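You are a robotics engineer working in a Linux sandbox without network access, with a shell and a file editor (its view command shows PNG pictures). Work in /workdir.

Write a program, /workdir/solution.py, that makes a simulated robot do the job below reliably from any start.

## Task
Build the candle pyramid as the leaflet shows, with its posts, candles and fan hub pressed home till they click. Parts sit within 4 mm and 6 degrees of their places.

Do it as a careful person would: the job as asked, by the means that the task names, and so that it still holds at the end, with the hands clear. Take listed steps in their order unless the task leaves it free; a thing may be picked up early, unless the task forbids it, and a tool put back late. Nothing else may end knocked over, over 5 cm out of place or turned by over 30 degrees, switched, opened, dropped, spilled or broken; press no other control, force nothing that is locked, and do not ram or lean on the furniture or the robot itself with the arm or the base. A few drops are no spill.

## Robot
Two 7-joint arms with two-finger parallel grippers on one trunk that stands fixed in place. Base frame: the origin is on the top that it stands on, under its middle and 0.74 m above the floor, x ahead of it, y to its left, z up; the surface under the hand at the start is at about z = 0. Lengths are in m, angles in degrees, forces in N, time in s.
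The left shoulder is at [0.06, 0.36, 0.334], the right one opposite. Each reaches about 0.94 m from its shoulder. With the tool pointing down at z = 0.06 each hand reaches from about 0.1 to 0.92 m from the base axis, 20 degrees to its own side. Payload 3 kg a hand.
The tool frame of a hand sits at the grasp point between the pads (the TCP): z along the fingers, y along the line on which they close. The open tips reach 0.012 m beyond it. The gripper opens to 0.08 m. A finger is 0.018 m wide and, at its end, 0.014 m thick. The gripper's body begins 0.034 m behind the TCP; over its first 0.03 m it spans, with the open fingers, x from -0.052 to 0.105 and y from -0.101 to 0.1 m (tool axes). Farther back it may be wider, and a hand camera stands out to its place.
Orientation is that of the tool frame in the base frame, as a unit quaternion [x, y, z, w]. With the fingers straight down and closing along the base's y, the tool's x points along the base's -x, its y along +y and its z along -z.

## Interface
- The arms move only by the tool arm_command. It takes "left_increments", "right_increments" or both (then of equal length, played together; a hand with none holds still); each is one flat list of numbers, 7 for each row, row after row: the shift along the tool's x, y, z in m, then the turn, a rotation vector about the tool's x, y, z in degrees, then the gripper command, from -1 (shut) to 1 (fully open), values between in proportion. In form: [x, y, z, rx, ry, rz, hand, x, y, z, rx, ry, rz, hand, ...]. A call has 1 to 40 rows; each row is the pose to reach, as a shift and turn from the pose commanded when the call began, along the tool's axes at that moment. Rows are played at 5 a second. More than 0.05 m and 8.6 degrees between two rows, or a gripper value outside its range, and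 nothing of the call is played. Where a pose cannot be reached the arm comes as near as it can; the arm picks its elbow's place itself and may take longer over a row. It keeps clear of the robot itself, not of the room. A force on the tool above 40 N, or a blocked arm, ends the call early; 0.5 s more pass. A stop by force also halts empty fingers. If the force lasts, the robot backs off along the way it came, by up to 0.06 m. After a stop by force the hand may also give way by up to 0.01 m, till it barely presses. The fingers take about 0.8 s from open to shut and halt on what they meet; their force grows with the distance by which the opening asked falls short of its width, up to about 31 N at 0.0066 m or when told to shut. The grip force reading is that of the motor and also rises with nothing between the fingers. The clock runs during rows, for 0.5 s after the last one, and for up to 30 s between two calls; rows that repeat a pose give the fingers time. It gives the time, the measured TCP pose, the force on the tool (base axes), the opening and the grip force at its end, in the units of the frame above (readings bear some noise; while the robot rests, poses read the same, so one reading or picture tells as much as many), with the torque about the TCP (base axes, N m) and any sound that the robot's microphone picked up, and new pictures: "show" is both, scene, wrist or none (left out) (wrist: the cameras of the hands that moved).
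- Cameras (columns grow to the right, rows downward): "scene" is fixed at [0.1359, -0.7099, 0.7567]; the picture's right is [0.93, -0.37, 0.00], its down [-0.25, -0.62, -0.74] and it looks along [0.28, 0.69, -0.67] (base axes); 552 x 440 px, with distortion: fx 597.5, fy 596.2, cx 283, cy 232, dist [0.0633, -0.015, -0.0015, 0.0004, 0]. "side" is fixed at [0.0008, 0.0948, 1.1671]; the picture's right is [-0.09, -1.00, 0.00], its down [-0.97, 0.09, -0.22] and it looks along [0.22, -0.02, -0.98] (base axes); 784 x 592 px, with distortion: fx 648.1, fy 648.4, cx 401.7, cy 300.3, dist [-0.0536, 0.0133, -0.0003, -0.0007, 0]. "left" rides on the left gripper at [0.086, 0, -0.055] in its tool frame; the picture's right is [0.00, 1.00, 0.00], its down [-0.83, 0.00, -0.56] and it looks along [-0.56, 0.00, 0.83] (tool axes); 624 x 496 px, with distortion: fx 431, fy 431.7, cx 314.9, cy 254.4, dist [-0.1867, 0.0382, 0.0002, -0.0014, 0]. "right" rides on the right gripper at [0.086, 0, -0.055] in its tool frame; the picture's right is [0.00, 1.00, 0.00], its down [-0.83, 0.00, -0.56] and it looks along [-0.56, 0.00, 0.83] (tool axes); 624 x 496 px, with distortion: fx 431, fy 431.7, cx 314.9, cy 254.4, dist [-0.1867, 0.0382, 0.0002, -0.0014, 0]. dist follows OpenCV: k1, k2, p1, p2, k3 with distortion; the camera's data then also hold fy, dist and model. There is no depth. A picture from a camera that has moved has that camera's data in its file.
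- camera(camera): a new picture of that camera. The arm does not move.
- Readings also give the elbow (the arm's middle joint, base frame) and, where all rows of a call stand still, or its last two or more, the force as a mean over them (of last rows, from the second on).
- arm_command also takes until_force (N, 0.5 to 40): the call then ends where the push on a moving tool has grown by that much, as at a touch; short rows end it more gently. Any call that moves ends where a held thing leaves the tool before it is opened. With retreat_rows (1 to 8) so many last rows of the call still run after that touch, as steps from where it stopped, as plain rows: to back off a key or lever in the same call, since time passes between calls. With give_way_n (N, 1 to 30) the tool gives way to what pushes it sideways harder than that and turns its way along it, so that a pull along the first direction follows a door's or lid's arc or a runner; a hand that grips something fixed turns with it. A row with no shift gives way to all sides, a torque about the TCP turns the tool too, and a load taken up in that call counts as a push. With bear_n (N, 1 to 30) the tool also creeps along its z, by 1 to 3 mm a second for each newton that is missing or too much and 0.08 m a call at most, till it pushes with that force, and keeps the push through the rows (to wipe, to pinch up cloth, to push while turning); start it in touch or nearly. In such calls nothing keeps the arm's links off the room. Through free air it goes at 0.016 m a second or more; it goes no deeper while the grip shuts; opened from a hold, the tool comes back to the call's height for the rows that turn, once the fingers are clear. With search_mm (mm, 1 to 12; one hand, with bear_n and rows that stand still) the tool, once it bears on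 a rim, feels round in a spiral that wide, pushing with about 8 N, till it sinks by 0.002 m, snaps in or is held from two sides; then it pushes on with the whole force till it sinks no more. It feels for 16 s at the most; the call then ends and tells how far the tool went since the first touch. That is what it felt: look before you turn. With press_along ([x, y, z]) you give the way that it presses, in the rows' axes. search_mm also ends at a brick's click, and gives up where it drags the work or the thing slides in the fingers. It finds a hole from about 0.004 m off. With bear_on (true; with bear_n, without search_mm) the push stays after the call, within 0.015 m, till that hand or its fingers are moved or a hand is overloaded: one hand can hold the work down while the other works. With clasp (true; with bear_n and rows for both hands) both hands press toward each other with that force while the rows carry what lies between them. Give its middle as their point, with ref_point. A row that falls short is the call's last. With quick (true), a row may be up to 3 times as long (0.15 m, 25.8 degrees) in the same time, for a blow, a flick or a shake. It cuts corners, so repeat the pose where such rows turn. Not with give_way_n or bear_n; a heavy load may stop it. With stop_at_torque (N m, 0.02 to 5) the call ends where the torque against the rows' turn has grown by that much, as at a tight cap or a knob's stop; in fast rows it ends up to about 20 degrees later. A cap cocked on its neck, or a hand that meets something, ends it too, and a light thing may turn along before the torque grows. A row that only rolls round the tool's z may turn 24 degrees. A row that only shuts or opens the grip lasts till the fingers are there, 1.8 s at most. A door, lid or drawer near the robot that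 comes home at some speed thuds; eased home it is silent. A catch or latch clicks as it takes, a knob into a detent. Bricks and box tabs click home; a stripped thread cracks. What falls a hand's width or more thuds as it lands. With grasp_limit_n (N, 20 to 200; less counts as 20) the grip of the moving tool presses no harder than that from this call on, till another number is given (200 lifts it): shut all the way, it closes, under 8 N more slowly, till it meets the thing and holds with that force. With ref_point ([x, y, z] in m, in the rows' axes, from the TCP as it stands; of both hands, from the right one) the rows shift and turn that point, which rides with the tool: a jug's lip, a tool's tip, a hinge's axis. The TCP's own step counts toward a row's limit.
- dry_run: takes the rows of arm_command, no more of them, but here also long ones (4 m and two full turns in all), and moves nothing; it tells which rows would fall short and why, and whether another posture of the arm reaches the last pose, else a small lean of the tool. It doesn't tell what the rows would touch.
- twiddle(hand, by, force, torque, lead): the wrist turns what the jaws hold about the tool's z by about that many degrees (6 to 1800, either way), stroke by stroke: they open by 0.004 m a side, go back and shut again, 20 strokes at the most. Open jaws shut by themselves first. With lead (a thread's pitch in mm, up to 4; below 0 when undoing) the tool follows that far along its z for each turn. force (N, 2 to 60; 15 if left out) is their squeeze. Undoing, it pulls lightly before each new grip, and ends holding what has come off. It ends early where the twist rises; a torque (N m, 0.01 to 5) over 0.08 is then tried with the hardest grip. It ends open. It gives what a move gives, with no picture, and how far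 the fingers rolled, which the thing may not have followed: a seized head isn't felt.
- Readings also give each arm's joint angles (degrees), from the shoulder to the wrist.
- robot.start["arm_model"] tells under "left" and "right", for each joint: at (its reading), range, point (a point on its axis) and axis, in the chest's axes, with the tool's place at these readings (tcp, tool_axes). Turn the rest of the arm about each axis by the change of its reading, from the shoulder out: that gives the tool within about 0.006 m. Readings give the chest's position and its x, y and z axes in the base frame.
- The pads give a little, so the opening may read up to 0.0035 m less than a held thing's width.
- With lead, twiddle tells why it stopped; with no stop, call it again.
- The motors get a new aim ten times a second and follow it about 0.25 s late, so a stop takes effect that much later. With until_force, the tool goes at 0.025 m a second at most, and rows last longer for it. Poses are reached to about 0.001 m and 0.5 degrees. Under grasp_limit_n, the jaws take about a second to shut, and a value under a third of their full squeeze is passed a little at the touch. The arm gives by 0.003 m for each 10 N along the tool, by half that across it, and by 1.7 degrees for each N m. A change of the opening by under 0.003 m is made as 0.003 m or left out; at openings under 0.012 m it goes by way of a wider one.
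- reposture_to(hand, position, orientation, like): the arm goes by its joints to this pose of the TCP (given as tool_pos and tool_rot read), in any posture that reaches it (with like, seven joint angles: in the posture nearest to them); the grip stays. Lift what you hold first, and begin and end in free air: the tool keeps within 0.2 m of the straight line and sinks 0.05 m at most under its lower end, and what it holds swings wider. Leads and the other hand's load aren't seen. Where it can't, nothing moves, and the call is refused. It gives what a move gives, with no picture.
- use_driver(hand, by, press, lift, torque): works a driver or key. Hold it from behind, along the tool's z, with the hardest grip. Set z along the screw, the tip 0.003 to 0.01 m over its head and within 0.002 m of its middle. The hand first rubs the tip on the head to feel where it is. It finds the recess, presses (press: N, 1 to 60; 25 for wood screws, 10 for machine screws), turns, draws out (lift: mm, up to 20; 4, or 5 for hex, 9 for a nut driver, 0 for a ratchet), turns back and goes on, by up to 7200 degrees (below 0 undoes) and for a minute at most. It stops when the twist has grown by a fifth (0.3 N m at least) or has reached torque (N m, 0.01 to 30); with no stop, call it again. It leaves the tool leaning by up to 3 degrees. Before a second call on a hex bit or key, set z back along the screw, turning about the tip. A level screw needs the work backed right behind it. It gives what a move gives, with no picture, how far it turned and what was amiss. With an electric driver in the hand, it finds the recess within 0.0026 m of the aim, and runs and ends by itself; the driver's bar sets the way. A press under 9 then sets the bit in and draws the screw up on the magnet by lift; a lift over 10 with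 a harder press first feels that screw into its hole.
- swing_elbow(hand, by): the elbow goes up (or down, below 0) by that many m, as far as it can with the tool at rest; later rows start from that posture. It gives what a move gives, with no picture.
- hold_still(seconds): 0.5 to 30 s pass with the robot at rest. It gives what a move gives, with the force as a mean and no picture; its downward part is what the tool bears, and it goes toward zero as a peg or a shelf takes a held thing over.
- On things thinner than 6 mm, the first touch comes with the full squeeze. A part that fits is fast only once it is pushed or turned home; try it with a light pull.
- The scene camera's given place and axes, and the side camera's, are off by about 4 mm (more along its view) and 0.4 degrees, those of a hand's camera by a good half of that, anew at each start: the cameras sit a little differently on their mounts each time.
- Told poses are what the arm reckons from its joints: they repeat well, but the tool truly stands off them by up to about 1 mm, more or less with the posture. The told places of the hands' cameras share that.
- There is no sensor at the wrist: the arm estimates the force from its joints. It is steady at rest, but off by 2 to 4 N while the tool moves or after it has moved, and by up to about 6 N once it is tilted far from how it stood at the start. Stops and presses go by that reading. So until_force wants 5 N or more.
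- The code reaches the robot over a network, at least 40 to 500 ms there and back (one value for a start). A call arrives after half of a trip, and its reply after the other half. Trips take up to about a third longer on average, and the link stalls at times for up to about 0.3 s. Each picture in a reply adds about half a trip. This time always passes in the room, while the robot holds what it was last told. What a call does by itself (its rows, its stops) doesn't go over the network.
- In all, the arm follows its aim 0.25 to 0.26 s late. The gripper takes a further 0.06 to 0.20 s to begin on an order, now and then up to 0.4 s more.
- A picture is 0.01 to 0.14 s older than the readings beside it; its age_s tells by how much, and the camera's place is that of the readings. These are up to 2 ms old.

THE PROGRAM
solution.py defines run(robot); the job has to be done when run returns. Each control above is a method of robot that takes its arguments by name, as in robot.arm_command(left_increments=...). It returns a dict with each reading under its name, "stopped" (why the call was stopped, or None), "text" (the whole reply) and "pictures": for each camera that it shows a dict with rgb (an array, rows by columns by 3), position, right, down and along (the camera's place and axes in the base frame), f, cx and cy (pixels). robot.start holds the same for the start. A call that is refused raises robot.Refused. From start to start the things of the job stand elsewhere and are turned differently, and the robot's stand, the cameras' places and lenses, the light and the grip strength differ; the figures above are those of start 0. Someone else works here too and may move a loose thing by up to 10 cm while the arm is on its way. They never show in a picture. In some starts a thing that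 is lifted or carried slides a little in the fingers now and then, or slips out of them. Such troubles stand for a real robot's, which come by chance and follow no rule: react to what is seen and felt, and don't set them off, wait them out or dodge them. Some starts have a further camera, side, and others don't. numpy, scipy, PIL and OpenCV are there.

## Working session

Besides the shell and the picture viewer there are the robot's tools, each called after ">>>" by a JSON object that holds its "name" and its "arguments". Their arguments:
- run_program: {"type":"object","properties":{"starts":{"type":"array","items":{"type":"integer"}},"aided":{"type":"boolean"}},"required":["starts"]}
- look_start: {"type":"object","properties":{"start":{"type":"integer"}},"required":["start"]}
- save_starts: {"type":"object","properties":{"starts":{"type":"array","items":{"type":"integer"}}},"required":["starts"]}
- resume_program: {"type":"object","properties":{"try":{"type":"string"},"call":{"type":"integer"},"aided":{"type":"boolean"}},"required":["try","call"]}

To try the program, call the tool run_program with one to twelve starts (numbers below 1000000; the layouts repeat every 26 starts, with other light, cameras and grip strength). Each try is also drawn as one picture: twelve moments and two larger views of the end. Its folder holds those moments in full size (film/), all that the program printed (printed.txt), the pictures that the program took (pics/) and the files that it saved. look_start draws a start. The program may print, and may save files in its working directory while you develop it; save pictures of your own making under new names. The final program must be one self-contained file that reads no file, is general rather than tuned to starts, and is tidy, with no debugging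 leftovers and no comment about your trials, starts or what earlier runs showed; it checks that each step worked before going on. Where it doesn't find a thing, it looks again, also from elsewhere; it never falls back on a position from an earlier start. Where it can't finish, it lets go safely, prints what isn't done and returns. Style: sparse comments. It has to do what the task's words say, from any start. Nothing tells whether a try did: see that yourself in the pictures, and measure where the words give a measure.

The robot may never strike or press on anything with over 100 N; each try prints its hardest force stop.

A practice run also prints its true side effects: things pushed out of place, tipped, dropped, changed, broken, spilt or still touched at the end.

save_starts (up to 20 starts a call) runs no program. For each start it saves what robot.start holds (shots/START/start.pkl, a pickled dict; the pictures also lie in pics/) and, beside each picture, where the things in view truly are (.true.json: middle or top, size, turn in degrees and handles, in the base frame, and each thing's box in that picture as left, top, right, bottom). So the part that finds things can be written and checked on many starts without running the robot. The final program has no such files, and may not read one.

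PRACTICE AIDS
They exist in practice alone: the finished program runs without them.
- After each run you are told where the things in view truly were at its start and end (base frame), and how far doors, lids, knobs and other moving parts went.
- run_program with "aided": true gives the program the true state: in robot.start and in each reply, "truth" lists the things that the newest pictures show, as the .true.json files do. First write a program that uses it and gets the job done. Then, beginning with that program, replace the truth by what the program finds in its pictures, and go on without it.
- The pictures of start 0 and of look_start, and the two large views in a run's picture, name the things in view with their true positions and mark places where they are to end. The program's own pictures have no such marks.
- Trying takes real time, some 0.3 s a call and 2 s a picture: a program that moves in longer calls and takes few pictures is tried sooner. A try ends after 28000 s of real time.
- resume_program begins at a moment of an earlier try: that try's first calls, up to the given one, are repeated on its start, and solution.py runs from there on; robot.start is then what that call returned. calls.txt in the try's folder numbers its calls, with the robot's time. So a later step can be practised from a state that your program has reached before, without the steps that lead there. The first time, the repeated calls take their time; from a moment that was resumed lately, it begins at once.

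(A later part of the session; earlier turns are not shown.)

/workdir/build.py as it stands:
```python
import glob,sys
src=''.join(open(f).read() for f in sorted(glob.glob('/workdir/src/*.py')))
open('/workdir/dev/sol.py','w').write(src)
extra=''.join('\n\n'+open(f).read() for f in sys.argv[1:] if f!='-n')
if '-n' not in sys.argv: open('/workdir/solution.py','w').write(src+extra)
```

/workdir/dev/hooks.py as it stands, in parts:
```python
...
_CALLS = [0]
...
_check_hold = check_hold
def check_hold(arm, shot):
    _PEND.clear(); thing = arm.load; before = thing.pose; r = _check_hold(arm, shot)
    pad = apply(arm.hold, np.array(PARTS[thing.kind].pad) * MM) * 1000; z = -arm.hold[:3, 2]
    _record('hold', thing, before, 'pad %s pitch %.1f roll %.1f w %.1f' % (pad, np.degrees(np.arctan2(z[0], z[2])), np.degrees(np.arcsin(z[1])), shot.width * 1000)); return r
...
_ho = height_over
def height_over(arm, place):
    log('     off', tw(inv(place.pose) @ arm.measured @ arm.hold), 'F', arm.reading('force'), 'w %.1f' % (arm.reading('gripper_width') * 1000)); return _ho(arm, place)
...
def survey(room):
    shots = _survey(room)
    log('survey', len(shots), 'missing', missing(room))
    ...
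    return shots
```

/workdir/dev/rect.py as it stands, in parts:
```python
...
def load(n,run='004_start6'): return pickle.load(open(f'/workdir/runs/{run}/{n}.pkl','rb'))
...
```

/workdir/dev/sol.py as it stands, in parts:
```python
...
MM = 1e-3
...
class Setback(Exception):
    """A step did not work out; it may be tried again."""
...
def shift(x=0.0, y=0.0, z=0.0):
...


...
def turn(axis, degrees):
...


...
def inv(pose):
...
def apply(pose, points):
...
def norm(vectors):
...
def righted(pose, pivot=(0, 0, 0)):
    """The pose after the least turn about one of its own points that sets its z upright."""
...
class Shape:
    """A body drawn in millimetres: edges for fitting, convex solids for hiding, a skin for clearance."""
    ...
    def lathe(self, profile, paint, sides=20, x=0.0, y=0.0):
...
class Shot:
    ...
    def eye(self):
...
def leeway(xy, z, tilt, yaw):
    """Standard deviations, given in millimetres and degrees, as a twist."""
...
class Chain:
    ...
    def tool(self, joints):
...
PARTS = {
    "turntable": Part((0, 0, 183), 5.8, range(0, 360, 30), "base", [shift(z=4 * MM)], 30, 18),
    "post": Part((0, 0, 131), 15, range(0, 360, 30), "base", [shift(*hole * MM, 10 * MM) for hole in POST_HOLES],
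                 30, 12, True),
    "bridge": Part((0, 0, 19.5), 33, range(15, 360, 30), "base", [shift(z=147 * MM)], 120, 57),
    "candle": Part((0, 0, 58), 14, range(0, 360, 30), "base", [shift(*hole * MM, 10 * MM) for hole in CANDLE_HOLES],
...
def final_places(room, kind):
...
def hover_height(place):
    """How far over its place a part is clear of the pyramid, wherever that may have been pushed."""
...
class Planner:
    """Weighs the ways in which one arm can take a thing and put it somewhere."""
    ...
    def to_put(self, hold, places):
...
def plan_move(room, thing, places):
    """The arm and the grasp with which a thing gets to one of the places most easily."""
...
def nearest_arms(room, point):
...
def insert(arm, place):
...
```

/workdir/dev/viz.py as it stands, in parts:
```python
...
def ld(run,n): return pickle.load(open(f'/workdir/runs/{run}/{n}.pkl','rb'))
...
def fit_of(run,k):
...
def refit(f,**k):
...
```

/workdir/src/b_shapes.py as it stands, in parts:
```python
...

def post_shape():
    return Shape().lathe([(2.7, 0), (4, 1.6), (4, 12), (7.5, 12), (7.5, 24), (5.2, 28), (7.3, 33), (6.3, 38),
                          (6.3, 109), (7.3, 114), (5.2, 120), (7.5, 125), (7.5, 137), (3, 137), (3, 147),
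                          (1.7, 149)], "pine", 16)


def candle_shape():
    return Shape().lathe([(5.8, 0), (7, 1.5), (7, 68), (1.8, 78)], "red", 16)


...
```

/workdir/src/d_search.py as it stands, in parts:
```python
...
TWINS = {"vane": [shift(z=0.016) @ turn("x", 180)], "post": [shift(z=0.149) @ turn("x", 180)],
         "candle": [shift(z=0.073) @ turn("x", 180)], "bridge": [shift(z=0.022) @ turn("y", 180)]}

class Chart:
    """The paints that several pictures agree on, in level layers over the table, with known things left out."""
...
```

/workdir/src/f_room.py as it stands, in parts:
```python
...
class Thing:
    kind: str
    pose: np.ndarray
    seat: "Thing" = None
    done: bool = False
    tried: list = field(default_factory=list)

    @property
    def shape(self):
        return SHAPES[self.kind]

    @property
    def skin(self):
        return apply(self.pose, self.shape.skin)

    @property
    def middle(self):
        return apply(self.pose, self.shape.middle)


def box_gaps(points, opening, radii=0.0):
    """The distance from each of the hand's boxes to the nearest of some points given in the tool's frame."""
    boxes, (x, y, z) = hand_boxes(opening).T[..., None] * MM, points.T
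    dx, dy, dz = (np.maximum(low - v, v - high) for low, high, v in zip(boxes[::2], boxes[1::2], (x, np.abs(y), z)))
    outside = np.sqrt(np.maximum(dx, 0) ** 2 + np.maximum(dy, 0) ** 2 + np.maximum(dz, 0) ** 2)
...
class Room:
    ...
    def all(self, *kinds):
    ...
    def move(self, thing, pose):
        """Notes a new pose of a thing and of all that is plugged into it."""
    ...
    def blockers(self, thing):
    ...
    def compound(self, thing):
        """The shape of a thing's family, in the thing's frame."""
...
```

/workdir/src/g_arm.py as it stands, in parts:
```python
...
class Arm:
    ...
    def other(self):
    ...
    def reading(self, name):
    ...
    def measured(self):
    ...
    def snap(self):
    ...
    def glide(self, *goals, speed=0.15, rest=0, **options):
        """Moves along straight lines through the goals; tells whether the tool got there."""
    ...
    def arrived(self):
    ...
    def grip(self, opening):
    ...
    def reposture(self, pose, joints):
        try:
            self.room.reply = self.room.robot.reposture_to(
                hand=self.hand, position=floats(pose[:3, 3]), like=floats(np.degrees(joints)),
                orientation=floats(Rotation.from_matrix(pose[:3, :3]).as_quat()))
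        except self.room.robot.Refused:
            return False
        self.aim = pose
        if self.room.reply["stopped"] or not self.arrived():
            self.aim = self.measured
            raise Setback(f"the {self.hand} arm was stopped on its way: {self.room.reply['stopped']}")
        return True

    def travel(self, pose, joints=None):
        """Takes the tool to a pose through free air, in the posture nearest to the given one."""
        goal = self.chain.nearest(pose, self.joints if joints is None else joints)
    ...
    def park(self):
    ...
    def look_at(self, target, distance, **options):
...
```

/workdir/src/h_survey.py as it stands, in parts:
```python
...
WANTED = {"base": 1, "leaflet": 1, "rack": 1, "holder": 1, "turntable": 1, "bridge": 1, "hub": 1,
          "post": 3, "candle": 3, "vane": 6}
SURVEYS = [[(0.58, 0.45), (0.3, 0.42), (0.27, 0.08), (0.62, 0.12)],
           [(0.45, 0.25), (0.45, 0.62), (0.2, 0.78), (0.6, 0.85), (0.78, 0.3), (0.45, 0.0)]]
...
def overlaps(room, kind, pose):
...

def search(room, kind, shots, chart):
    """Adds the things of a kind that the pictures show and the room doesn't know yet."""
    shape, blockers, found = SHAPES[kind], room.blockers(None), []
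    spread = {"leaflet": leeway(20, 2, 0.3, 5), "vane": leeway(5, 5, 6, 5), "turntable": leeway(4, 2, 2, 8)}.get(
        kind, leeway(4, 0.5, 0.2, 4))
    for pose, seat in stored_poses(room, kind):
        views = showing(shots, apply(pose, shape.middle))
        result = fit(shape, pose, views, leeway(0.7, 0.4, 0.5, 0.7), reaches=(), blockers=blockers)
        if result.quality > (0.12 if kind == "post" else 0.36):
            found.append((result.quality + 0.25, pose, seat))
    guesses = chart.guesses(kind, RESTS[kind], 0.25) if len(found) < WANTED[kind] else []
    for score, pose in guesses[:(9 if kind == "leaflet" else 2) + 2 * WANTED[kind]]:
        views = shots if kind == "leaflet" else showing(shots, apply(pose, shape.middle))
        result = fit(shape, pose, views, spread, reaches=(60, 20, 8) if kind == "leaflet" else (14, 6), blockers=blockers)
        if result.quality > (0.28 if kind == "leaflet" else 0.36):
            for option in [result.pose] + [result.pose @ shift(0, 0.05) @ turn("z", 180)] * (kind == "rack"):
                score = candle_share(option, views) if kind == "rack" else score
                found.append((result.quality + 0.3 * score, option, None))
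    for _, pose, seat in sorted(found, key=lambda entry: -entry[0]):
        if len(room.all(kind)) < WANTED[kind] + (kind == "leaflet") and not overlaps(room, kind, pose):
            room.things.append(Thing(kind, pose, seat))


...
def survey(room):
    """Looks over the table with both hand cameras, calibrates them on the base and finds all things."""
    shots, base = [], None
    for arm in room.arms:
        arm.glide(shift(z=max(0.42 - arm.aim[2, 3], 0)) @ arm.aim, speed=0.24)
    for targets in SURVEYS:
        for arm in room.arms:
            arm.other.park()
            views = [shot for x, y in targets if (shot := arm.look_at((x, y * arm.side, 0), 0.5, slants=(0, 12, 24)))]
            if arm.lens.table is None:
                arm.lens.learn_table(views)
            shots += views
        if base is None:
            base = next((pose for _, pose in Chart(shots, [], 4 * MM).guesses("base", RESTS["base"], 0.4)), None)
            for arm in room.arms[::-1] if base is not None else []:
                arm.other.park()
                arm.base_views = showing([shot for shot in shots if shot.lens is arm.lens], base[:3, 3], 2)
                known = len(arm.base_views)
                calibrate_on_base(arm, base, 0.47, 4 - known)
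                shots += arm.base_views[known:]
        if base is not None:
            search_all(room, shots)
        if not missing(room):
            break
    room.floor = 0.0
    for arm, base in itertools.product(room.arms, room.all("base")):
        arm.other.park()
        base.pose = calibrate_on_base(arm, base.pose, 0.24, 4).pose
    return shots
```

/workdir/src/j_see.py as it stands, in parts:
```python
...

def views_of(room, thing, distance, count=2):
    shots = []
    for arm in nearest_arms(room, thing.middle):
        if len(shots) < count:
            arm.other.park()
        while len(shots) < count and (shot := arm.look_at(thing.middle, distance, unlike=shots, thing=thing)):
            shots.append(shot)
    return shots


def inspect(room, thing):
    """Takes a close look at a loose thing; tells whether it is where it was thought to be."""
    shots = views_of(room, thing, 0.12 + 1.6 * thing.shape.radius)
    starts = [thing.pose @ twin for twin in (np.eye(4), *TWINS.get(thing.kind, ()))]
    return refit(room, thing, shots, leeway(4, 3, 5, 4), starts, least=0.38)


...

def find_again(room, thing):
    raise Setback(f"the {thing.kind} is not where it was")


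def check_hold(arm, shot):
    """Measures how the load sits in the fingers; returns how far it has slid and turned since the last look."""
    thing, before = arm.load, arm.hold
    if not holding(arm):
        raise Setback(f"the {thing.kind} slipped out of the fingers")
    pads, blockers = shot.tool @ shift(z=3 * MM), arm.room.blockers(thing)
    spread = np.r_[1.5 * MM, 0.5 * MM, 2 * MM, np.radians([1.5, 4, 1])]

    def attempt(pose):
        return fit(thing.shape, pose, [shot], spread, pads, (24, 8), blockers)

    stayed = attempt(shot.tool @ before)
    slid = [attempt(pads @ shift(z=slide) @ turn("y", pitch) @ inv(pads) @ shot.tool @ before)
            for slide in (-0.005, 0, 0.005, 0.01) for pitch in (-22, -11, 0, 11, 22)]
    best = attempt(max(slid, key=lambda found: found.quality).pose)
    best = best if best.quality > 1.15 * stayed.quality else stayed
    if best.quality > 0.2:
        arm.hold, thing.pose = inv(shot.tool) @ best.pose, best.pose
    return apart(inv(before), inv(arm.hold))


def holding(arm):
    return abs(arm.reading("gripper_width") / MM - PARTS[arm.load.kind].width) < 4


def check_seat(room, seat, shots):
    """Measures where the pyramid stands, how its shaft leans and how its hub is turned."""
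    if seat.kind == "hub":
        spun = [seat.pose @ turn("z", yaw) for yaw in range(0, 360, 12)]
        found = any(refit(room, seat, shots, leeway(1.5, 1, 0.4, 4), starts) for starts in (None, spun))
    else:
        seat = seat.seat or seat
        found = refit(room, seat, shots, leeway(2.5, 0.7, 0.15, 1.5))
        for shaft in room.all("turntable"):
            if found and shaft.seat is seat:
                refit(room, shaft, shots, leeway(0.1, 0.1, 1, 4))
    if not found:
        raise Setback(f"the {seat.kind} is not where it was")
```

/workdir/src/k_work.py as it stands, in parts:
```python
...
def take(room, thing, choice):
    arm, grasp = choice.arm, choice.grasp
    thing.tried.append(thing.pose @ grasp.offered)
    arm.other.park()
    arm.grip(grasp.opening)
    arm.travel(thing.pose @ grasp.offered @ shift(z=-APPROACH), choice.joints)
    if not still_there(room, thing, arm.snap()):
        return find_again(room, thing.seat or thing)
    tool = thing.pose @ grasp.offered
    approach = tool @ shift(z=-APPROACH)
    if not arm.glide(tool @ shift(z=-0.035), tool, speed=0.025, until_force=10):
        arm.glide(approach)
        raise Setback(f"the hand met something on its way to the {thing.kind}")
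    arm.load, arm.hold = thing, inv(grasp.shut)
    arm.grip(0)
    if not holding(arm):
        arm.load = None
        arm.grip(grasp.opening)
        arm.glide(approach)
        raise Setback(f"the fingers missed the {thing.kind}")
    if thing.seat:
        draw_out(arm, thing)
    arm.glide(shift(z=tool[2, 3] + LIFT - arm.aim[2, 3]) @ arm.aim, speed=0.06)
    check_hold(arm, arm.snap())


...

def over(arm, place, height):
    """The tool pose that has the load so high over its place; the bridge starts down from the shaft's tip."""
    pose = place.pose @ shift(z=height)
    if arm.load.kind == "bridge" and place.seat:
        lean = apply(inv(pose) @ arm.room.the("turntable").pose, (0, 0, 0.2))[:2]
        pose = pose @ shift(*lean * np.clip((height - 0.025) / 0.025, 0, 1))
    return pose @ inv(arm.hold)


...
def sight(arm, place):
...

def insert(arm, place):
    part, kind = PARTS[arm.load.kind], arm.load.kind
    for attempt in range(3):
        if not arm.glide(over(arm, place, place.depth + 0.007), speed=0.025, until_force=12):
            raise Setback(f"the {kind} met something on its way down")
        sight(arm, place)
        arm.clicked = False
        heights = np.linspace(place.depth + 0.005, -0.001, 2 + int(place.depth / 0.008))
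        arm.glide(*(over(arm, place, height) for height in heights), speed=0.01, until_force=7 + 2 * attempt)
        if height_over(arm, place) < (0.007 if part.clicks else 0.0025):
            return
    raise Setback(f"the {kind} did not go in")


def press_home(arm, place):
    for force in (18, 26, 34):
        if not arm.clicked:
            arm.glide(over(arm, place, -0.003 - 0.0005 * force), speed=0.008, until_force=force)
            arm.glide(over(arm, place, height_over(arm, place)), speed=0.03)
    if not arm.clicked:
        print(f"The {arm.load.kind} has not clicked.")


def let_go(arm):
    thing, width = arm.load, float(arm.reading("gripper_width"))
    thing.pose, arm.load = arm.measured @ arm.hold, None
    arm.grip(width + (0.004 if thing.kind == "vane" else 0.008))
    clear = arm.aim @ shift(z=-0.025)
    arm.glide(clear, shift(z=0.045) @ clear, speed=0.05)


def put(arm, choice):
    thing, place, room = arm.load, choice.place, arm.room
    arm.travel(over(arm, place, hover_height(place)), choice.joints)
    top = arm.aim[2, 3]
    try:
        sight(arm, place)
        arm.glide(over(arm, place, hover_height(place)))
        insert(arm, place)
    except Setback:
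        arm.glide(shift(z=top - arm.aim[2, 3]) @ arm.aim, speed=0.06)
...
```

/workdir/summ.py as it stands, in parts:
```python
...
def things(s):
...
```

```bash
cd /workdir && python - <<'EOF'
import re
s=open('src/b_shapes.py').read()
a=s.index('def post_shape'); b=s.index('def candle_shape')
s=s[:a]+'''def post_shape():
    return Shape().lathe([(2.8, 0), (4, 1.2), (4, 12), (7.9, 12), (7.9, 24.5), (5.4, 28), (7.8, 34), (6.5, 42.5),
                          (6.5, 107.5), (7.8, 115), (5.4, 120), (7.9, 125), (7.9, 137), (3, 137), (3, 147.3),
                          (1.8, 148.8)], "pine", 16)


'''+s[b:]
s=s.replace("(7, 68), (1.8, 78)]","(7, 68.5), (2, 78)]")
open('src/b_shapes.py','w').write(s)
EOF
python build.py -n; cat > dev/t_hold.py <<'EOF'
import sys; sys.path.insert(0,'/workdir/dev')
from viz import *
for run in sys.argv[2:]:
    for k,f in enumerate(ld(run,'fits')):
        if f['kind'] in sys.argv[1] and f['who']=='hold':
            f=fit_of(run,k); s=f['shots'][0]; r=refit(f); h=inv(s.tool)@r.pose; z=-h[:3,2]
            print(run,k,f['kind'],'q%.2f->%.2f'%(f['q'],r.quality),'pad',apply(h,np.array(PARTS[f['kind']].pad)*MM)*1000,'foot',h[:3,3]*1000,'old',(inv(s.tool)@f['out'])[:3,3]*1000,'pitch %.1f'%np.degrees(np.arctan2(z[0],z[2])))
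EOF
python dev/t_hold.py post,candle 013_start27 013_start8
```

```text
013_start27 12 post q0.49->0.55 pad [-0.99  0.02  2.41] foot [ -0.47  -0.11 133.41] old [  0.51  -0.15 132.07] pitch 0.2
013_start27 13 post q0.56->0.62 pad [-0.53  0.    2.16] foot [ -0.38  -0.08 133.16] old [  0.63  -0.09 131.75] pitch 0.1
013_start27 16 post q0.55->0.63 pad [-0.38 -0.01  2.08] foot [ -0.23  -0.05 133.08] old [  0.86  -0.06 131.73] pitch 0.1
013_start27 24 post q0.49->0.58 pad [-1.21 -0.01  3.5 ] foot [ -0.6   -0.05 134.5 ] old [  0.41  -0.11 133.16] pitch 0.3
013_start27 25 post q0.56->0.65 pad [-0.88 -0.03  3.31] foot [ -0.54  -0.03 134.31] old [  0.52  -0.1  132.93] pitch 0.2
013_start27 28 post q0.53->0.62 pad [-0.77 -0.03  3.27] foot [ -0.4   -0.05 134.27] old [  0.72  -0.09 132.95] pitch 0.2
013_start27 36 post q0.46->0.55 pad [-0.4   0.05  3.56] foot [  0.52  -0.74 134.55] old [  1.44  -0.73 133.4 ] pitch 0.4
013_start27 37 post q0.50->0.59 pad [-0.1   0.05  3.37] foot [  0.48  -0.65 134.36] old [  1.47  -0.62 133.07] pitch 0.3
013_start27 40 post q0.48->0.55 pad [0.13 0.03 3.25] foot [  0.72  -0.57 134.25] old [  1.69  -0.57 133.  ] pitch 0.3
013_start27 60 candle q0.81->0.79 pad [-0.84 -0.    3.63] foot [-0.37 -0.49 61.63] old [-0.92 -0.48 62.29] pitch 0.5
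013_start27 61 candle q0.77->0.78 pad [-0.67 -0.01  4.44] foot [-0.94 -0.36 62.44] old [-0.94 -0.36 62.42] pitch -0.3
013_start27 64 candle q0.78->0.80 pad [-0.66 -0.01  4.3 ] foot [-0.8  -0.22 62.3 ] old [-0.25 -0.22 61.62] pitch -0.1
013_start8 12 post q0.45->0.52 pad [ 0.52 -0.29  3.24] foot [  0.58  -0.81 134.24] old [  1.64  -0.81 132.91] pitch 0.0
013_start8 13 post q0.48->0.56 pad [ 1.43 -0.29  2.71] foot [  0.79  -0.68 133.71] old [  1.82  -0.64 132.31] pitch -0.3
013_start8 16 post q0.52->0.60 pad [ 1.59 -0.3   2.62] foot [  0.84  -0.57 133.62] old [  1.85  -0.61 132.2 ] pitch -0.3
013_start8 24 post q0.43->0.50 pad [-0.96 -0.31  3.91] foot [  0.43  -0.85 134.91] old [  1.54  -0.81 133.6 ] pitch 0.6
013_start8 25 post q0.46->0.53 pad [-0.58 -0.31  3.57] foot [  0.49  -0.8  134.56] old [  1.39  -0.79 133.35] pitch 0.5
013_start8 28 post q0.48->0.56 pad [-0.27 -0.31  3.53] foot [  0.59  -0.69 134.52] old [  1.67  -0.75 133.17] pitch 0.4
013_start8 36 post q0.39->0.46 pad [-0.44 -0.32  4.59] foot [ -0.03  -0.75 135.58] old [  1.03  -0.74 134.31] pitch 0.2
013_start8 37 post q0.47->0.55 pad [-0.02 -0.35  4.32] foot [  0.11  -0.69 135.32] old [  1.13  -0.71 134.  ] pitch 0.1
013_start8 40 post q0.42->0.49 pad [ 0.13 -0.34  4.29] foot [  0.26  -0.61 135.29] old [  1.25  -0.56 134.02] pitch 0.1
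```

```bash
cd /workdir
python - <<'EOF'
def sub(f,a,b):
    s=open(f).read(); assert s.count(a)==1,(f,a,s.count(a)); open(f,'w').write(s.replace(a,b))
sub('src/f_room.py','''    done: bool = False
''','''    done: bool = False
    lost: bool = False
''')
sub('src/f_room.py','''        return apply(self.pose, self.shape.middle)

''','''        return apply(self.pose, self.shape.middle)

    def missed(self, how="is not where it was"):
        self.lost = True
        return Setback(f"the {self.kind} {how}")

''')
sub('src/g_arm.py','''        except self.room.robot.Refused:
            return False
        self.aim = pose
        if self.room.reply["stopped"] or not self.arrived():
''','''            self.aim = pose
            there = not self.room.reply["stopped"] and self.arrived()
        except self.room.robot.Refused:
            if np.abs(joints - self.joints)[:6].max() > 0.6:
                return False
            there = self.glide(*self.chain.tool(np.linspace(self.joints, joints, 5)[1:-1]), pose, speed=0.1)
        if not there:
''')
sub('src/h_survey.py','''def search(room, kind, shots, chart):
    """Adds the things of a kind that the pictures show and the room doesn't know yet."""
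''','''def sightings(room, kind, shots, chart):
    """Poses and seats of things of a kind that the pictures show and the room doesn't know, the surest first."""
''')
sub('src/h_survey.py','''    for _, pose, seat in sorted(found, key=lambda entry: -entry[0]):
        if len(room.all(kind)) < WANTED[kind] + (kind == "leaflet") and not overlaps(room, kind, pose):
            room.things.append(Thing(kind, pose, seat))
''','''    found.sort(key=lambda entry: -entry[0])
    return ((pose, seat) for _, pose, seat in found if not overlaps(room, kind, pose))
''')
sub('src/h_survey.py','''                search(room, kind, shots, chart)
''','''                count = WANTED[kind] + (kind == "leaflet") - len(room.all(kind))
                for pose, seat in itertools.islice(sightings(room, kind, shots, chart), count):
                    room.things.append(Thing(kind, pose, seat))
''')
sub('src/h_survey.py','''            if arm.lens.table is None:
''','''            if views and arm.lens.table is None:
''')
sub('src/d_search.py','''"bridge": [shift(z=0.022) @ turn("y", 180)]}''','''"bridge": [shift(z=0.022) @ turn("y", 180)],
         "base": [turn("z", 120), turn("z", 240)], "rack": [shift(y=0.05) @ turn("z", 180)], "holder": [turn("z", 180)]}''')
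s=open('src/j_see.py').read()
a=s.index('def find_again'); b=s.index('def check_hold')
s=s[:a]+'''def find_again(room, thing):
    """Looks for a lost thing round the spot where it was, then over the whole table."""
    spot, shots = thing.middle * (1, 1, 0), []
    table = [np.array([x, y * side, 0]) for targets in SURVEYS for side in (1, -1) for x, y in targets]
    for target in [spot, *sorted(table, key=lambda point: norm(point - spot))]:
        shots = shots[-4:] + views_of(room, target, 0.42, thing)
        known, room.things = room.things, [other for other in room.things if not other.rides_on(thing)]
        found = list(sightings(room, thing.kind, shots, Chart(shots, room.blockers(None), 4 * MM))) if shots else []
        room.things = known
        for pose, seat in found[:2]:
            room.move(thing, pose)
            thing.seat, thing.done = seat, False
            if inspect(room, thing):
                thing.lost = False
                return
    raise Setback(f"the {thing.kind} is nowhere to be seen")


'''+s[b:]
a=s.index('def views_of'); b=s.index('def inspect')
s=s[:a]+'''def views_of(room, point, distance, thing, count=2):
    shots = []
    for arm in sorted(nearest_arms(room, point), key=lambda arm: bool(arm.load)):
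        if len(shots) < count:
            arm.other.park()
        while len(shots) < count and (shot := arm.look_at(point, distance, unlike=shots, thing=thing)):
            shots.append(shot)
    return shots


'''+s[b:]
s=s.replace('views_of(room, thing, 0.12 + 1.6 * thing.shape.radius)','views_of(room, thing.middle, 0.12 + 1.7 * room.compound(thing).radius, thing)')
s=s.replace('''        raise Setback(f"the {thing.kind} slipped out of the fingers")
''','''        arm.load = None
        raise thing.missed("slipped out of the fingers")
''')
s=s.replace('''    return abs(arm.reading("gripper_width") / MM - PARTS[arm.load.kind].width) < 4
''','''    return arm.reading("gripper_width") > 1.5 * MM
''')
a=s.index('def check_seat')
s=s[:a]+'''def check_seat(room, seat, shots):
    """Measures where a seat stands; for the hub, which spins freely, also how it is turned."""
    stand = next(thing for thing in room.things if thing.seat is None and seat.rides_on(thing))
    if seat.kind == "hub":
        spun = [seat.pose @ turn("z", yaw) for yaw in range(0, 360, 12)]
        found = any(refit(room, seat, shots, leeway(1.5, 1, 0.4, 4), starts) for starts in (None, spun))
    else:
        found = refit(room, stand, shots, leeway(2.5, 0.7, 0.1, 1.5), [righted(stand.pose)])
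    if not found:
        raise stand.missed()
'''
open('src/j_see.py','w').write(s)
sub('src/f_room.py','''    def missed(''','''    def rides_on(self, other):
        return self is other or self.seat is not None and self.seat.rides_on(other)

    def missed(''')
s=open('src/k_work.py').read()
s=s.replace('''        return find_again(room, thing.seat or thing)
''','''        raise (thing.seat or thing).missed()
''')
s=s.replace('''        raise Setback(f"the hand met something on its way to the {thing.kind}")
    arm.load, arm.hold = thing, inv(grasp.shut)
    arm.grip(0)
    if not holding(arm):
        arm.load = None
        arm.grip(grasp.opening)
        arm.glide(approach)
        raise Setback(f"the fingers missed the {thing.kind}")
''','''        raise thing.missed("was not reached, as the hand met something")
    if abs(arm.grip(0) / MM - PARTS[thing.kind].width) > 4:
        arm.grip(grasp.opening)
        arm.glide(approach)
        raise thing.missed("was missed by the fingers")
    arm.load, arm.hold = thing, inv(grasp.shut)
''')
a=s.index('def over('); b=s.index('def height_over')
s=s[:a]+'''def over(arm, place, height):
    """The tool pose that has the load so high over its place."""
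    return place.pose @ shift(z=height) @ inv(arm.hold)


'''+s[b:]
a=s.index('def insert(')
s=s[:a]+'''def insert(arm, place):
    part, kind = PARTS[arm.load.kind], arm.load.kind
    for attempt, (x, y) in enumerate([(0, 0), (0, 0), (1.3, 0), (-1.3, 0), (0, 1.3), (0, -1.3)]):
        if not arm.glide(over(arm, place, place.depth + 0.007), speed=0.025, until_force=12):
            raise Setback(f"the {kind} met something on its way down")
        sight(arm, place)
        arm.clicked, aside = False, shift(*arm.aim[:2, :2] @ (x * MM, y * MM))
        heights = np.linspace(place.depth + 0.005, -0.001, 2 + int(place.depth / 0.008))
        arm.glide(*(aside @ over(arm, place, height) for height in heights), speed=0.01, until_force=9 if attempt else 7)
        if height_over(arm, place) < (0.007 if part.clicks else 0.0025):
            return
    raise Setback(f"the {kind} did not go in")


def press_home(arm):
    for force in (18, 26, 34):
        if not arm.clicked and arm.glide(shift(z=-0.005 - 0.0005 * force) @ arm.aim, speed=0.008, until_force=force):
            arm.glide(shift(z=arm.measured[2, 3] - arm.aim[2, 3]) @ arm.aim, speed=0.03)
    if not arm.clicked:
        print(f"The {arm.load.kind} has not clicked.")


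def let_go(arm):
    thing, width = arm.load, float(arm.reading("gripper_width"))
    thing.pose, arm.load = arm.measured @ arm.hold, None
    arm.grip(width + (0.004 if thing.kind == "vane" else 0.008))
    clear = arm.aim @ shift(z=-0.025)
    arm.glide(clear, shift(z=0.045) @ clear, speed=0.05)


def put(arm, choice):
    thing, place, room = arm.load, choice.place, arm.room
    arm.other.park()
    arm.travel(over(arm, place, hover_height(place)), choice.joints)
    top = arm.aim[2, 3]
    try:
        sight(arm, place)
        arm.glide(over(arm, place, hover_height(place)))
        insert(arm, place)
    except Setback:
        arm.glide(shift(z=top - arm.aim[2, 3]) @ arm.aim, speed=0.06)
        raise
    if PARTS[thing.kind].clicks:
        press_home(arm)
        height_over(arm, place)
    let_go(arm)
    thing.pose, thing.seat, thing.done = place.pose, place.seat, True
    shot = arm.snap()
    check_seat(room, place.seat, [shot])
    if not refit(room, thing, [shot], leeway(0.5, 1, 1, 2), least=0.25):
        raise thing.missed("is not in its place")
    if thing.kind == "turntable":
        thing.pose = place.pose


def advance(room, kind):
    for thing in room.things:
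        if thing.lost:
            return find_again(room, thing)
    places = final_places(room, kind)
    for arm in room.arms:
        if arm.load:
            choice = Planner(arm, arm.load).to_put(arm.hold, places)
            if not choice.arm:
                raise Setback("no place")
            return put(arm, choice)
    thing = min((thing for thing in room.all(kind) if not thing.done), key=lambda thing: (len(thing.tried), thing.pose[1, 3]))
    if thing.seat is None and not inspect(room, thing):
        raise thing.missed()
    choice = plan_move(room, thing, places)
    if not choice.arm:
        thing.tried.append(np.eye(4))
        raise Setback(f"no grasp takes the {kind} to its place")
    take(room, thing, choice)


def run(robot):
    room = Room(robot)
    survey(room)
    for kind in PARTS:
        setbacks = 0
        while sum(thing.done and not thing.lost for thing in room.all(kind)) < WANTED[kind]:
            try:
                advance(room, kind)
            except Setback as trouble:
                print(trouble)
                setbacks += 1 + 5 * ("nowhere" in str(trouble))
                if setbacks > 3:
                    return
'''
open('src/k_work.py','w').write(s)
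EOF
cat >> dev/hooks.py <<'EOF'
_adv = advance
def advance(room, kind):
    st = dict(things=[(t.kind, t.pose, room.things.index(t.seat) if t.seat else None, t.done, t.lost, t.tried) for t in room.things],
              arms=[(a.lens.offset, a.lens.table, a.aim, a.opening, room.things.index(a.load) if a.load else None, a.hold) for a in room.arms], reply={k: v for k, v in room.reply.items() if k != 'pictures'})
    _STATES[_CALLS[0]] = st; pickle.dump(_STATES, open('states.pkl', 'wb'))
    return _adv(room, kind)
_STATES = {}
EOF
python build.py dev/hooks.py && python -c "import solution"
```

```text
(no output)
```

>>> {"name": "run_program", "arguments": {"starts": [53,54,57,63,68,72]}}

```text
start 53: the program ran to its end; ended at 1050 s after 521 calls; force stops 22, the hardest at 83 N; side effects: kb box leaflet was pushed out of place; picture: runs/015_start53/film.png
truly, at the start (base frame, m): pyramid base middle [0.396, 0.054, 0.011], turned -91.0 degrees; tree turntable middle [0.214, 0.186, 0.1], turned 76.0 degrees; three-armed bridge middle [0.441, 0.536, 0.011], turned -66.0 degrees; fan vane middle [0.202, -0.285, 0.008], turned 119.0 degrees; fan vane middle [0.357, -0.133, 0.008], turned 79.0 degrees; fan vane middle [0.465, -0.131, 0.008], turned -76.0 degrees; fan vane middle [0.294, -0.201, 0.008], turned 83.0 degrees; fan vane middle [0.434, -0.339, 0.008], turned 73.0 degrees; fan vane middle [0.54, -0.303, 0.008], turned 29.0 degrees; turned post middle [0.38, 0.355, 0.085], turned -93.0 degrees; turned post middle [0.378, 0.305, 0.085], turned -93.0 degrees; turned post middle [0.376, 0.255, 0.085], turned -93.0 degrees; candle middle [0.33, 0.357, 0.049], turned -93.0 degrees; candle middle [0.328, 0.307, 0.049], turned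 -93.0 degrees; candle middle [0.326, 0.257, 0.049], turned -93.0 degrees; fan hub middle [0.169, 0.02, 0.027], turned 68.0 degrees
truly, at the end (base frame, m): pyramid base middle [0.396, 0.055, 0.011], turned -90.0 degrees; tree turntable middle [0.396, 0.055, 0.104], turned 30.0 degrees; three-armed bridge middle [0.389, 0.042, 0.158], turned 150.0 degrees; fan vane middle [0.202, -0.285, 0.008], turned 119.0 degrees; fan vane middle [0.463, 0.054, 0.211], turned 0.0 degrees; fan vane middle [0.429, 0.113, 0.211], turned 60.0 degrees; fan vane middle [0.329, 0.055, 0.211], turned 180.0 degrees; fan vane middle [0.362, 0.113, 0.211], turned 120.0 degrees; fan vane middle [0.362, -0.003, 0.211], turned -120.0 degrees; turned post middle [0.367, 0.107, 0.085], turned 120.0 degrees; turned post middle [0.456, 0.054, 0.085], turned -178.0 degrees; turned post middle [0.366, 0.003, 0.085], turned -1.0 degrees; candle middle [0.314, 0.055, 0.049], turned -163.0 degrees; candle middle [0.437, -0.017, 0.049], turned -59.0 degrees; candle middle [0.438, 0.125, 0.049], turned 59.0 degrees; fan hub middle [0.396, 0.055, 0.217], turned 60.0 degrees
the candle is not where it was
the right arm was stopped on its way: stopped (right hand): the force on the tool passed its limit at 64 N (the readings are from after the stop); the commanded pose is now the measured one
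the right arm was stopped on its way: stopped (right hand): the force on the tool passed its limit at 40 N (the readings are from after the stop); the commanded pose is now the measured one
the hub was not reached, as the hand met something
the right arm found no way to [ 0.2 -0.3  0.1]
no grasp takes the vane to its place
no grasp takes the vane to its place
no grasp takes the vane to its place

start 54: the program ran to its end; ended at 900 s after 400 calls; force stops 1, the hardest at 40 N; side effects: none; picture: runs/015_start54/film.png
truly, at the start (base frame, m): pyramid base middle [0.387, -0.003, 0.011], turned -90.0 degrees; tree turntable middle [0.463, 0.256, 0.09], turned -92.0 degrees; three-armed bridge middle [0.359, 0.375, 0.011], turned 3.0 degrees; fan vane middle [0.168, -0.061, 0.008], turned -147.0 degrees; fan vane middle [0.385, -0.213, 0.03], turned 90.0 degrees; fan vane middle [0.455, -0.213, 0.03], turned 90.0 degrees; fan vane middle [0.54, -0.247, 0.008], turned 106.0 degrees; fan vane middle [0.345, -0.365, 0.008], turned 68.0 degrees; fan vane middle [0.465, -0.34, 0.02], turned 79.0 degrees; turned post middle [0.281, 0.244, 0.085], turned -89.0 degrees; turned post middle [0.282, 0.194, 0.085], turned -89.0 degrees; turned post middle [0.283, 0.144, 0.085], turned -89.0 degrees; candle middle [0.231, 0.243, 0.049], turned -89.0 degrees; candle middle [0.232, 0.193, 0.049], turned -89.0 degrees; candle middle [0.233, 0.143, 0.049], turned -89.0 degrees; fan hub middle [0.22, -0.186, 0.027], turned -129.0 degrees
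truly, at the end (base frame, m): pyramid base middle [0.386, -0.003, 0.011], turned -89.0 degrees; tree turntable middle [0.385, -0.003, 0.104], turned -117.0 degrees; three-armed bridge middle [0.378, -0.016, 0.158], turned 151.0 degrees; fan vane middle [0.452, 0.001, 0.211], turned 4.0 degrees; fan vane middle [0.317, -0.007, 0.21], turned -176.0 degrees; fan vane middle [0.414, 0.057, 0.211], turned 64.0 degrees; fan vane middle [0.347, 0.053, 0.21], turned 124.0 degrees; fan vane middle [0.345, -0.365, 0.008], turned 68.0 degrees; fan vane middle [0.355, -0.063, 0.211], turned -116.0 degrees; turned post middle [0.446, -0.003, 0.085], turned 151.0 degrees; turned post middle [0.357, -0.056, 0.085], turned -119.0 degrees; turned post middle [0.355, 0.048, 0.085], turned 91.0 degrees; candle middle [0.428, -0.074, 0.049], turned -75.0 degrees; candle middle [0.426, 0.068, 0.049], turned 61.0 degrees; candle middle [0.304, -0.005, 0.049], turned -180.0 degrees; fan hub middle [0.384, -0.003, 0.217], turned 4.0 degrees
the right arm was stopped on its way: stopped (right hand): the force on the tool passed its limit at 40 N (the readings are from after the stop); the commanded pose is now the measured one
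the left arm found no way to [ 0.3 -0.4  0.1]
the left arm found no way to [ 0.3 -0.4  0.1]
the left arm found no way to [ 0.3 -0.4  0.1]

start 57: the program ran to its end; ended at 816 s after 356 calls; force stops 0; side effects: cp vane5 is still touched; picture: runs/015_start57/film.png
truly, at the start (base frame, m): pyramid base middle [0.483, 0.052, 0.011], turned 114.0 degrees; tree turntable middle [0.401, -0.232, 0.104], turned 122.0 degrees; three-armed bridge middle [0.312, -0.414, 0.011], turned -169.0 degrees; fan vane middle [0.691, 0.144, 0.008], turned -162.0 degrees; fan vane middle [0.638, 0.371, 0.008], turned 109.0 degrees; fan vane middle [0.314, 0.293, 0.008], turned 78.0 degrees; fan vane middle [0.667, 0.256, 0.008], turned -36.0 degrees; fan vane middle [0.479, 0.359, 0.03], turned 67.0 degrees; fan vane middle [0.37, 0.459, 0.008], turned -52.0 degrees; turned post middle [0.49, -0.264, 0.085], turned 102.0 degrees; turned post middle [0.479, -0.215, 0.085], turned 102.0 degrees; turned post middle [0.469, -0.167, 0.085], turned 102.0 degrees; candle middle [0.539, -0.254, 0.049], turned 102.0 degrees; candle middle [0.528, -0.205, 0.049], turned 102.0 degrees; candle middle [0.518, -0.156, 0.049], turned 102.0 degrees; fan hub middle [0.686, -0.008, 0.027], turned 31.0 degrees
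truly, at the end (base frame, m): pyramid base middle [0.482, 0.052, 0.011], turned 114.0 degrees; tree turntable middle [0.483, 0.053, 0.104], turned -38.0 degrees; three-armed bridge middle [0.47, 0.046, 0.158], turned 114.0 degrees; fan vane middle [0.691, 0.144, 0.008], turned -162.0 degrees; fan vane middle [0.525, 0.106, 0.211], turned 52.0 degrees; fan vane middle [0.314, 0.293, 0.008], turned 78.0 degrees; fan vane middle [0.55, 0.043, 0.211], turned -8.0 degrees; fan vane middle [0.417, 0.063, 0.211], turned 172.0 degrees; fan vane middle [0.372, 0.458, 0.061], turned -51.0 degrees; turned post middle [0.489, 0.112, 0.085], turned 114.0 degrees; turned post middle [0.531, 0.017, 0.085], turned -6.0 degrees; turned post middle [0.428, 0.028, 0.085], turned 114.0 degrees; candle middle [0.416, 0.101, 0.049], turned 144.0 degrees; candle middle [0.557, 0.086, 0.049], turned 24.0 degrees; candle middle [0.474, -0.029, 0.049], turned 144.0 degrees; fan hub middle [0.483, 0.053, 0.217], turned 52.0 degrees
the vane was not reached, as the hand met something
the right arm found no way to [0.3 0.3 0.1]
no place
no place

start 63: the program ran to its end; ended at 372 s after 159 calls; force stops 0; side effects: none; picture: runs/015_start63/film.png
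truly, at the start (base frame, m): pyramid base middle [0.392, 0.012, 0.011], turned -2.0 degrees; tree turntable middle [0.438, 0.221, 0.104], turned -77.0 degrees; three-armed bridge middle [0.257, 0.411, 0.011], turned 24.0 degrees; fan vane middle [0.387, -0.174, 0.008], turned -20.0 degrees; fan vane middle [0.167, -0.04, 0.008], turned 161.0 degrees; fan vane middle [0.507, -0.177, 0.008], turned 47.0 degrees; fan vane middle [0.272, -0.412, 0.008], turned -179.0 degrees; fan vane middle [0.432, -0.375, 0.03], turned -76.0 degrees; fan vane middle [0.557, -0.355, 0.008], turned -51.0 degrees; turned post middle [0.365, 0.281, 0.085], turned -97.0 degrees; turned post middle [0.359, 0.231, 0.085], turned -97.0 degrees; turned post middle [0.353, 0.181, 0.085], turned -97.0 degrees; candle middle [0.316, 0.287, 0.049], turned -97.0 degrees; candle middle [0.309, 0.237, 0.049], turned -97.0 degrees; candle middle [0.303, 0.188, 0.049], turned -97.0 degrees; fan hub middle [0.172, -0.251, 0.027], turned -159.0 degrees
truly, at the end (base frame, m): pyramid base middle [0.392, 0.012, 0.011], turned -2.0 degrees; tree turntable middle [0.392, 0.012, 0.104], turned -153.0 degrees; three-armed bridge middle [0.257, 0.411, 0.011], turned 24.0 degrees; fan vane middle [0.387, -0.174, 0.008], turned -20.0 degrees; fan vane middle [0.167, -0.04, 0.008], turned 161.0 degrees; fan vane middle [0.507, -0.177, 0.008], turned 47.0 degrees; fan vane middle [0.272, -0.412, 0.008], turned -179.0 degrees; fan vane middle [0.432, -0.375, 0.03], turned -76.0 degrees; fan vane middle [0.557, -0.355, 0.008], turned -51.0 degrees; turned post middle [0.339, -0.016, 0.085], turned -2.0 degrees; turned post middle [0.443, -0.02, 0.085], turned 178.0 degrees; turned post middle [0.394, 0.072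, 0.085], turned 58.0 degrees; candle middle [0.316, 0.287, 0.049], turned -97.0 degrees; candle middle [0.309, 0.237, 0.049], turned -97.0 degrees; candle middle [0.303, 0.188, 0.049], turned -97.0 degrees; fan hub middle [0.172, -0.251, 0.027], turned -159.0 degrees
the right arm found no way to [0.3 0.4 0.1]
the right arm found no way to [0.3 0.4 0.1]
the right arm found no way to [0.3 0.4 0.1]
the right arm found no way to [0.3 0.4 0.1]

start 68: the program ran to its end; ended at 375 s after 180 calls; force stops 0; side effects: none; picture: runs/015_start68/film.png
truly, at the start (base frame, m): pyramid base middle [0.363, 0.003, 0.011], turned -94.0 degrees; tree turntable middle [0.371, 0.383, 0.09], turned 101.0 degrees; three-armed bridge middle [0.305, 0.476, 0.011], turned 0.0 degrees; fan vane middle [0.229, -0.324, 0.008], turned 104.0 degrees; fan vane middle [0.452, -0.193, 0.008], turned -135.0 degrees; fan vane middle [0.541, -0.253, 0.008], turned 91.0 degrees; fan vane middle [0.249, -0.182, 0.008], turned 176.0 degrees; fan vane middle [0.338, -0.33, 0.008], turned 134.0 degrees; fan vane middle [0.48, -0.423, 0.008], turned 160.0 degrees; turned post middle [0.26, 0.296, 0.085], turned -106.0 degrees; turned post middle [0.246, 0.248, 0.085], turned -106.0 degrees; turned post middle [0.233, 0.2, 0.085], turned -106.0 degrees; candle middle [0.211, 0.309, 0.049], turned -106.0 degrees; candle middle [0.198, 0.261, 0.049], turned -106.0 degrees; candle middle [0.184, 0.213, 0.049], turned -106.0 degrees; fan hub middle [0.107, -0.082, 0.027], turned 66.0 degrees
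truly, at the end (base frame, m): pyramid base middle [0.364, 0.003, 0.011], turned -94.0 degrees; tree turntable middle [0.364, 0.003, 0.104], turned -64.0 degrees; three-armed bridge middle [0.304, 0.476, 0.011], turned 0.0 degrees; fan vane middle [0.229, -0.324, 0.008], turned 104.0 degrees; fan vane middle [0.452, -0.193, 0.008], turned -135.0 degrees; fan vane middle [0.541, -0.253, 0.008], turned 91.0 degrees; fan vane middle [0.249, -0.182, 0.008], turned 176.0 degrees; fan vane middle [0.338, -0.33, 0.008], turned 134.0 degrees; fan vane middle [0.48, -0.423, 0.008], turned 160.0 degrees; turned post middle [0.33, -0.047, 0.085], turned 148.0 degrees; turned post middle [0.424, -0.002, 0.085], turned 86.0 degrees; turned post middle [0.338, 0.057, 0.085], turned 56.0 degrees; candle middle [0.211, 0.309, 0.049], turned -106.0 degrees; candle middle [0.198, 0.261, 0.049], turned -106.0 degrees; candle middle [0.184, 0.213, 0.049], turned -106.0 degrees; fan hub middle [0.107, -0.082, 0.027], turned 66.0 degrees
the right arm found no way to [0.3 0.3 0.2]
the right arm found no way to [0.3 0.3 0.2]
the right arm found no way to [0.3 0.4 0.1]
the left arm found no way to [0.3 0.5 0.1]
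the right arm found no way to [0.3 0.4 0.1]
the bridge was not reached, as the hand met something

start 72: the program ran to its end; ended at 706 s after 313 calls; force stops 1, the hardest at 40 N; side effects: none; picture: runs/015_start72/film.png
truly, at the start (base frame, m): pyramid base middle [0.388, -0.086, 0.011], turned 82.0 degrees; tree turntable middle [0.483, 0.267, 0.1], turned 10.0 degrees; three-armed bridge middle [0.333, 0.295, 0.011], turned -20.0 degrees; fan vane middle [0.29, -0.302, 0.03], turned 97.0 degrees; fan vane middle [0.157, -0.171, 0.008], turned 92.0 degrees; fan vane middle [0.546, -0.37, 0.008], turned 170.0 degrees; fan vane middle [0.306, -0.425, 0.03], turned -83.0 degrees; fan vane middle [0.459, -0.522, 0.008], turned -47.0 degrees; fan vane middle [0.208, -0.427, 0.008], turned -58.0 degrees; turned post middle [0.36, 0.171, 0.085], turned -91.0 degrees; turned post middle [0.359, 0.121, 0.085], turned -91.0 degrees; turned post middle [0.358, 0.071, 0.085], turned -91.0 degrees; candle middle [0.31, 0.172, 0.049], turned -91.0 degrees; candle middle [0.309, 0.122, 0.049], turned -91.0 degrees; candle middle [0.308, 0.072, 0.049], turned -91.0 degrees; fan hub middle [0.45, -0.255, 0.027], turned 8.0 degrees
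truly, at the end (base frame, m): pyramid base middle [0.388, -0.085, 0.011], turned 82.0 degrees; tree turntable middle [0.387, -0.086, 0.104], turned -127.0 degrees; three-armed bridge middle [0.396, -0.074, 0.158], turned -38.0 degrees; fan vane middle [0.29, -0.302, 0.03], turned 97.0 degrees; fan vane middle [0.157, -0.171, 0.008], turned 92.0 degrees; fan vane middle [0.333, -0.044, 0.211], turned 142.0 degrees; fan vane middle [0.306, -0.425, 0.03], turned -83.0 degrees; fan vane middle [0.377, -0.153, 0.211], turned -98.0 degrees; fan vane middle [0.208, -0.427, 0.008], turned -58.0 degrees; turned post middle [0.328, -0.077, 0.085], turned 52.0 degrees; turned post middle [0.424, -0.038, 0.085], turned 22.0 degrees; turned post middle [0.41, -0.141, 0.085], turned -128.0 degrees; candle middle [0.469, -0.096, 0.049], turned -23.0 degrees; candle middle [0.338, -0.15, 0.049], turned -128.0 degrees; candle middle [0.357, -0.009, 0.049], turned -67.0 degrees; fan hub middle [0.386, -0.086, 0.217], turned 22.0 degrees
the right arm found no way to [ 0.5 -0.2  0.1]
the right arm found no way to [ 0.2 -0.4  0.1]
the right arm found no way to [ 0.3 -0.4  0.1]
the left arm found no way to [ 0.3 -0.3  0.1]
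the left arm found no way to [ 0.1 -0.2  0.1]
```

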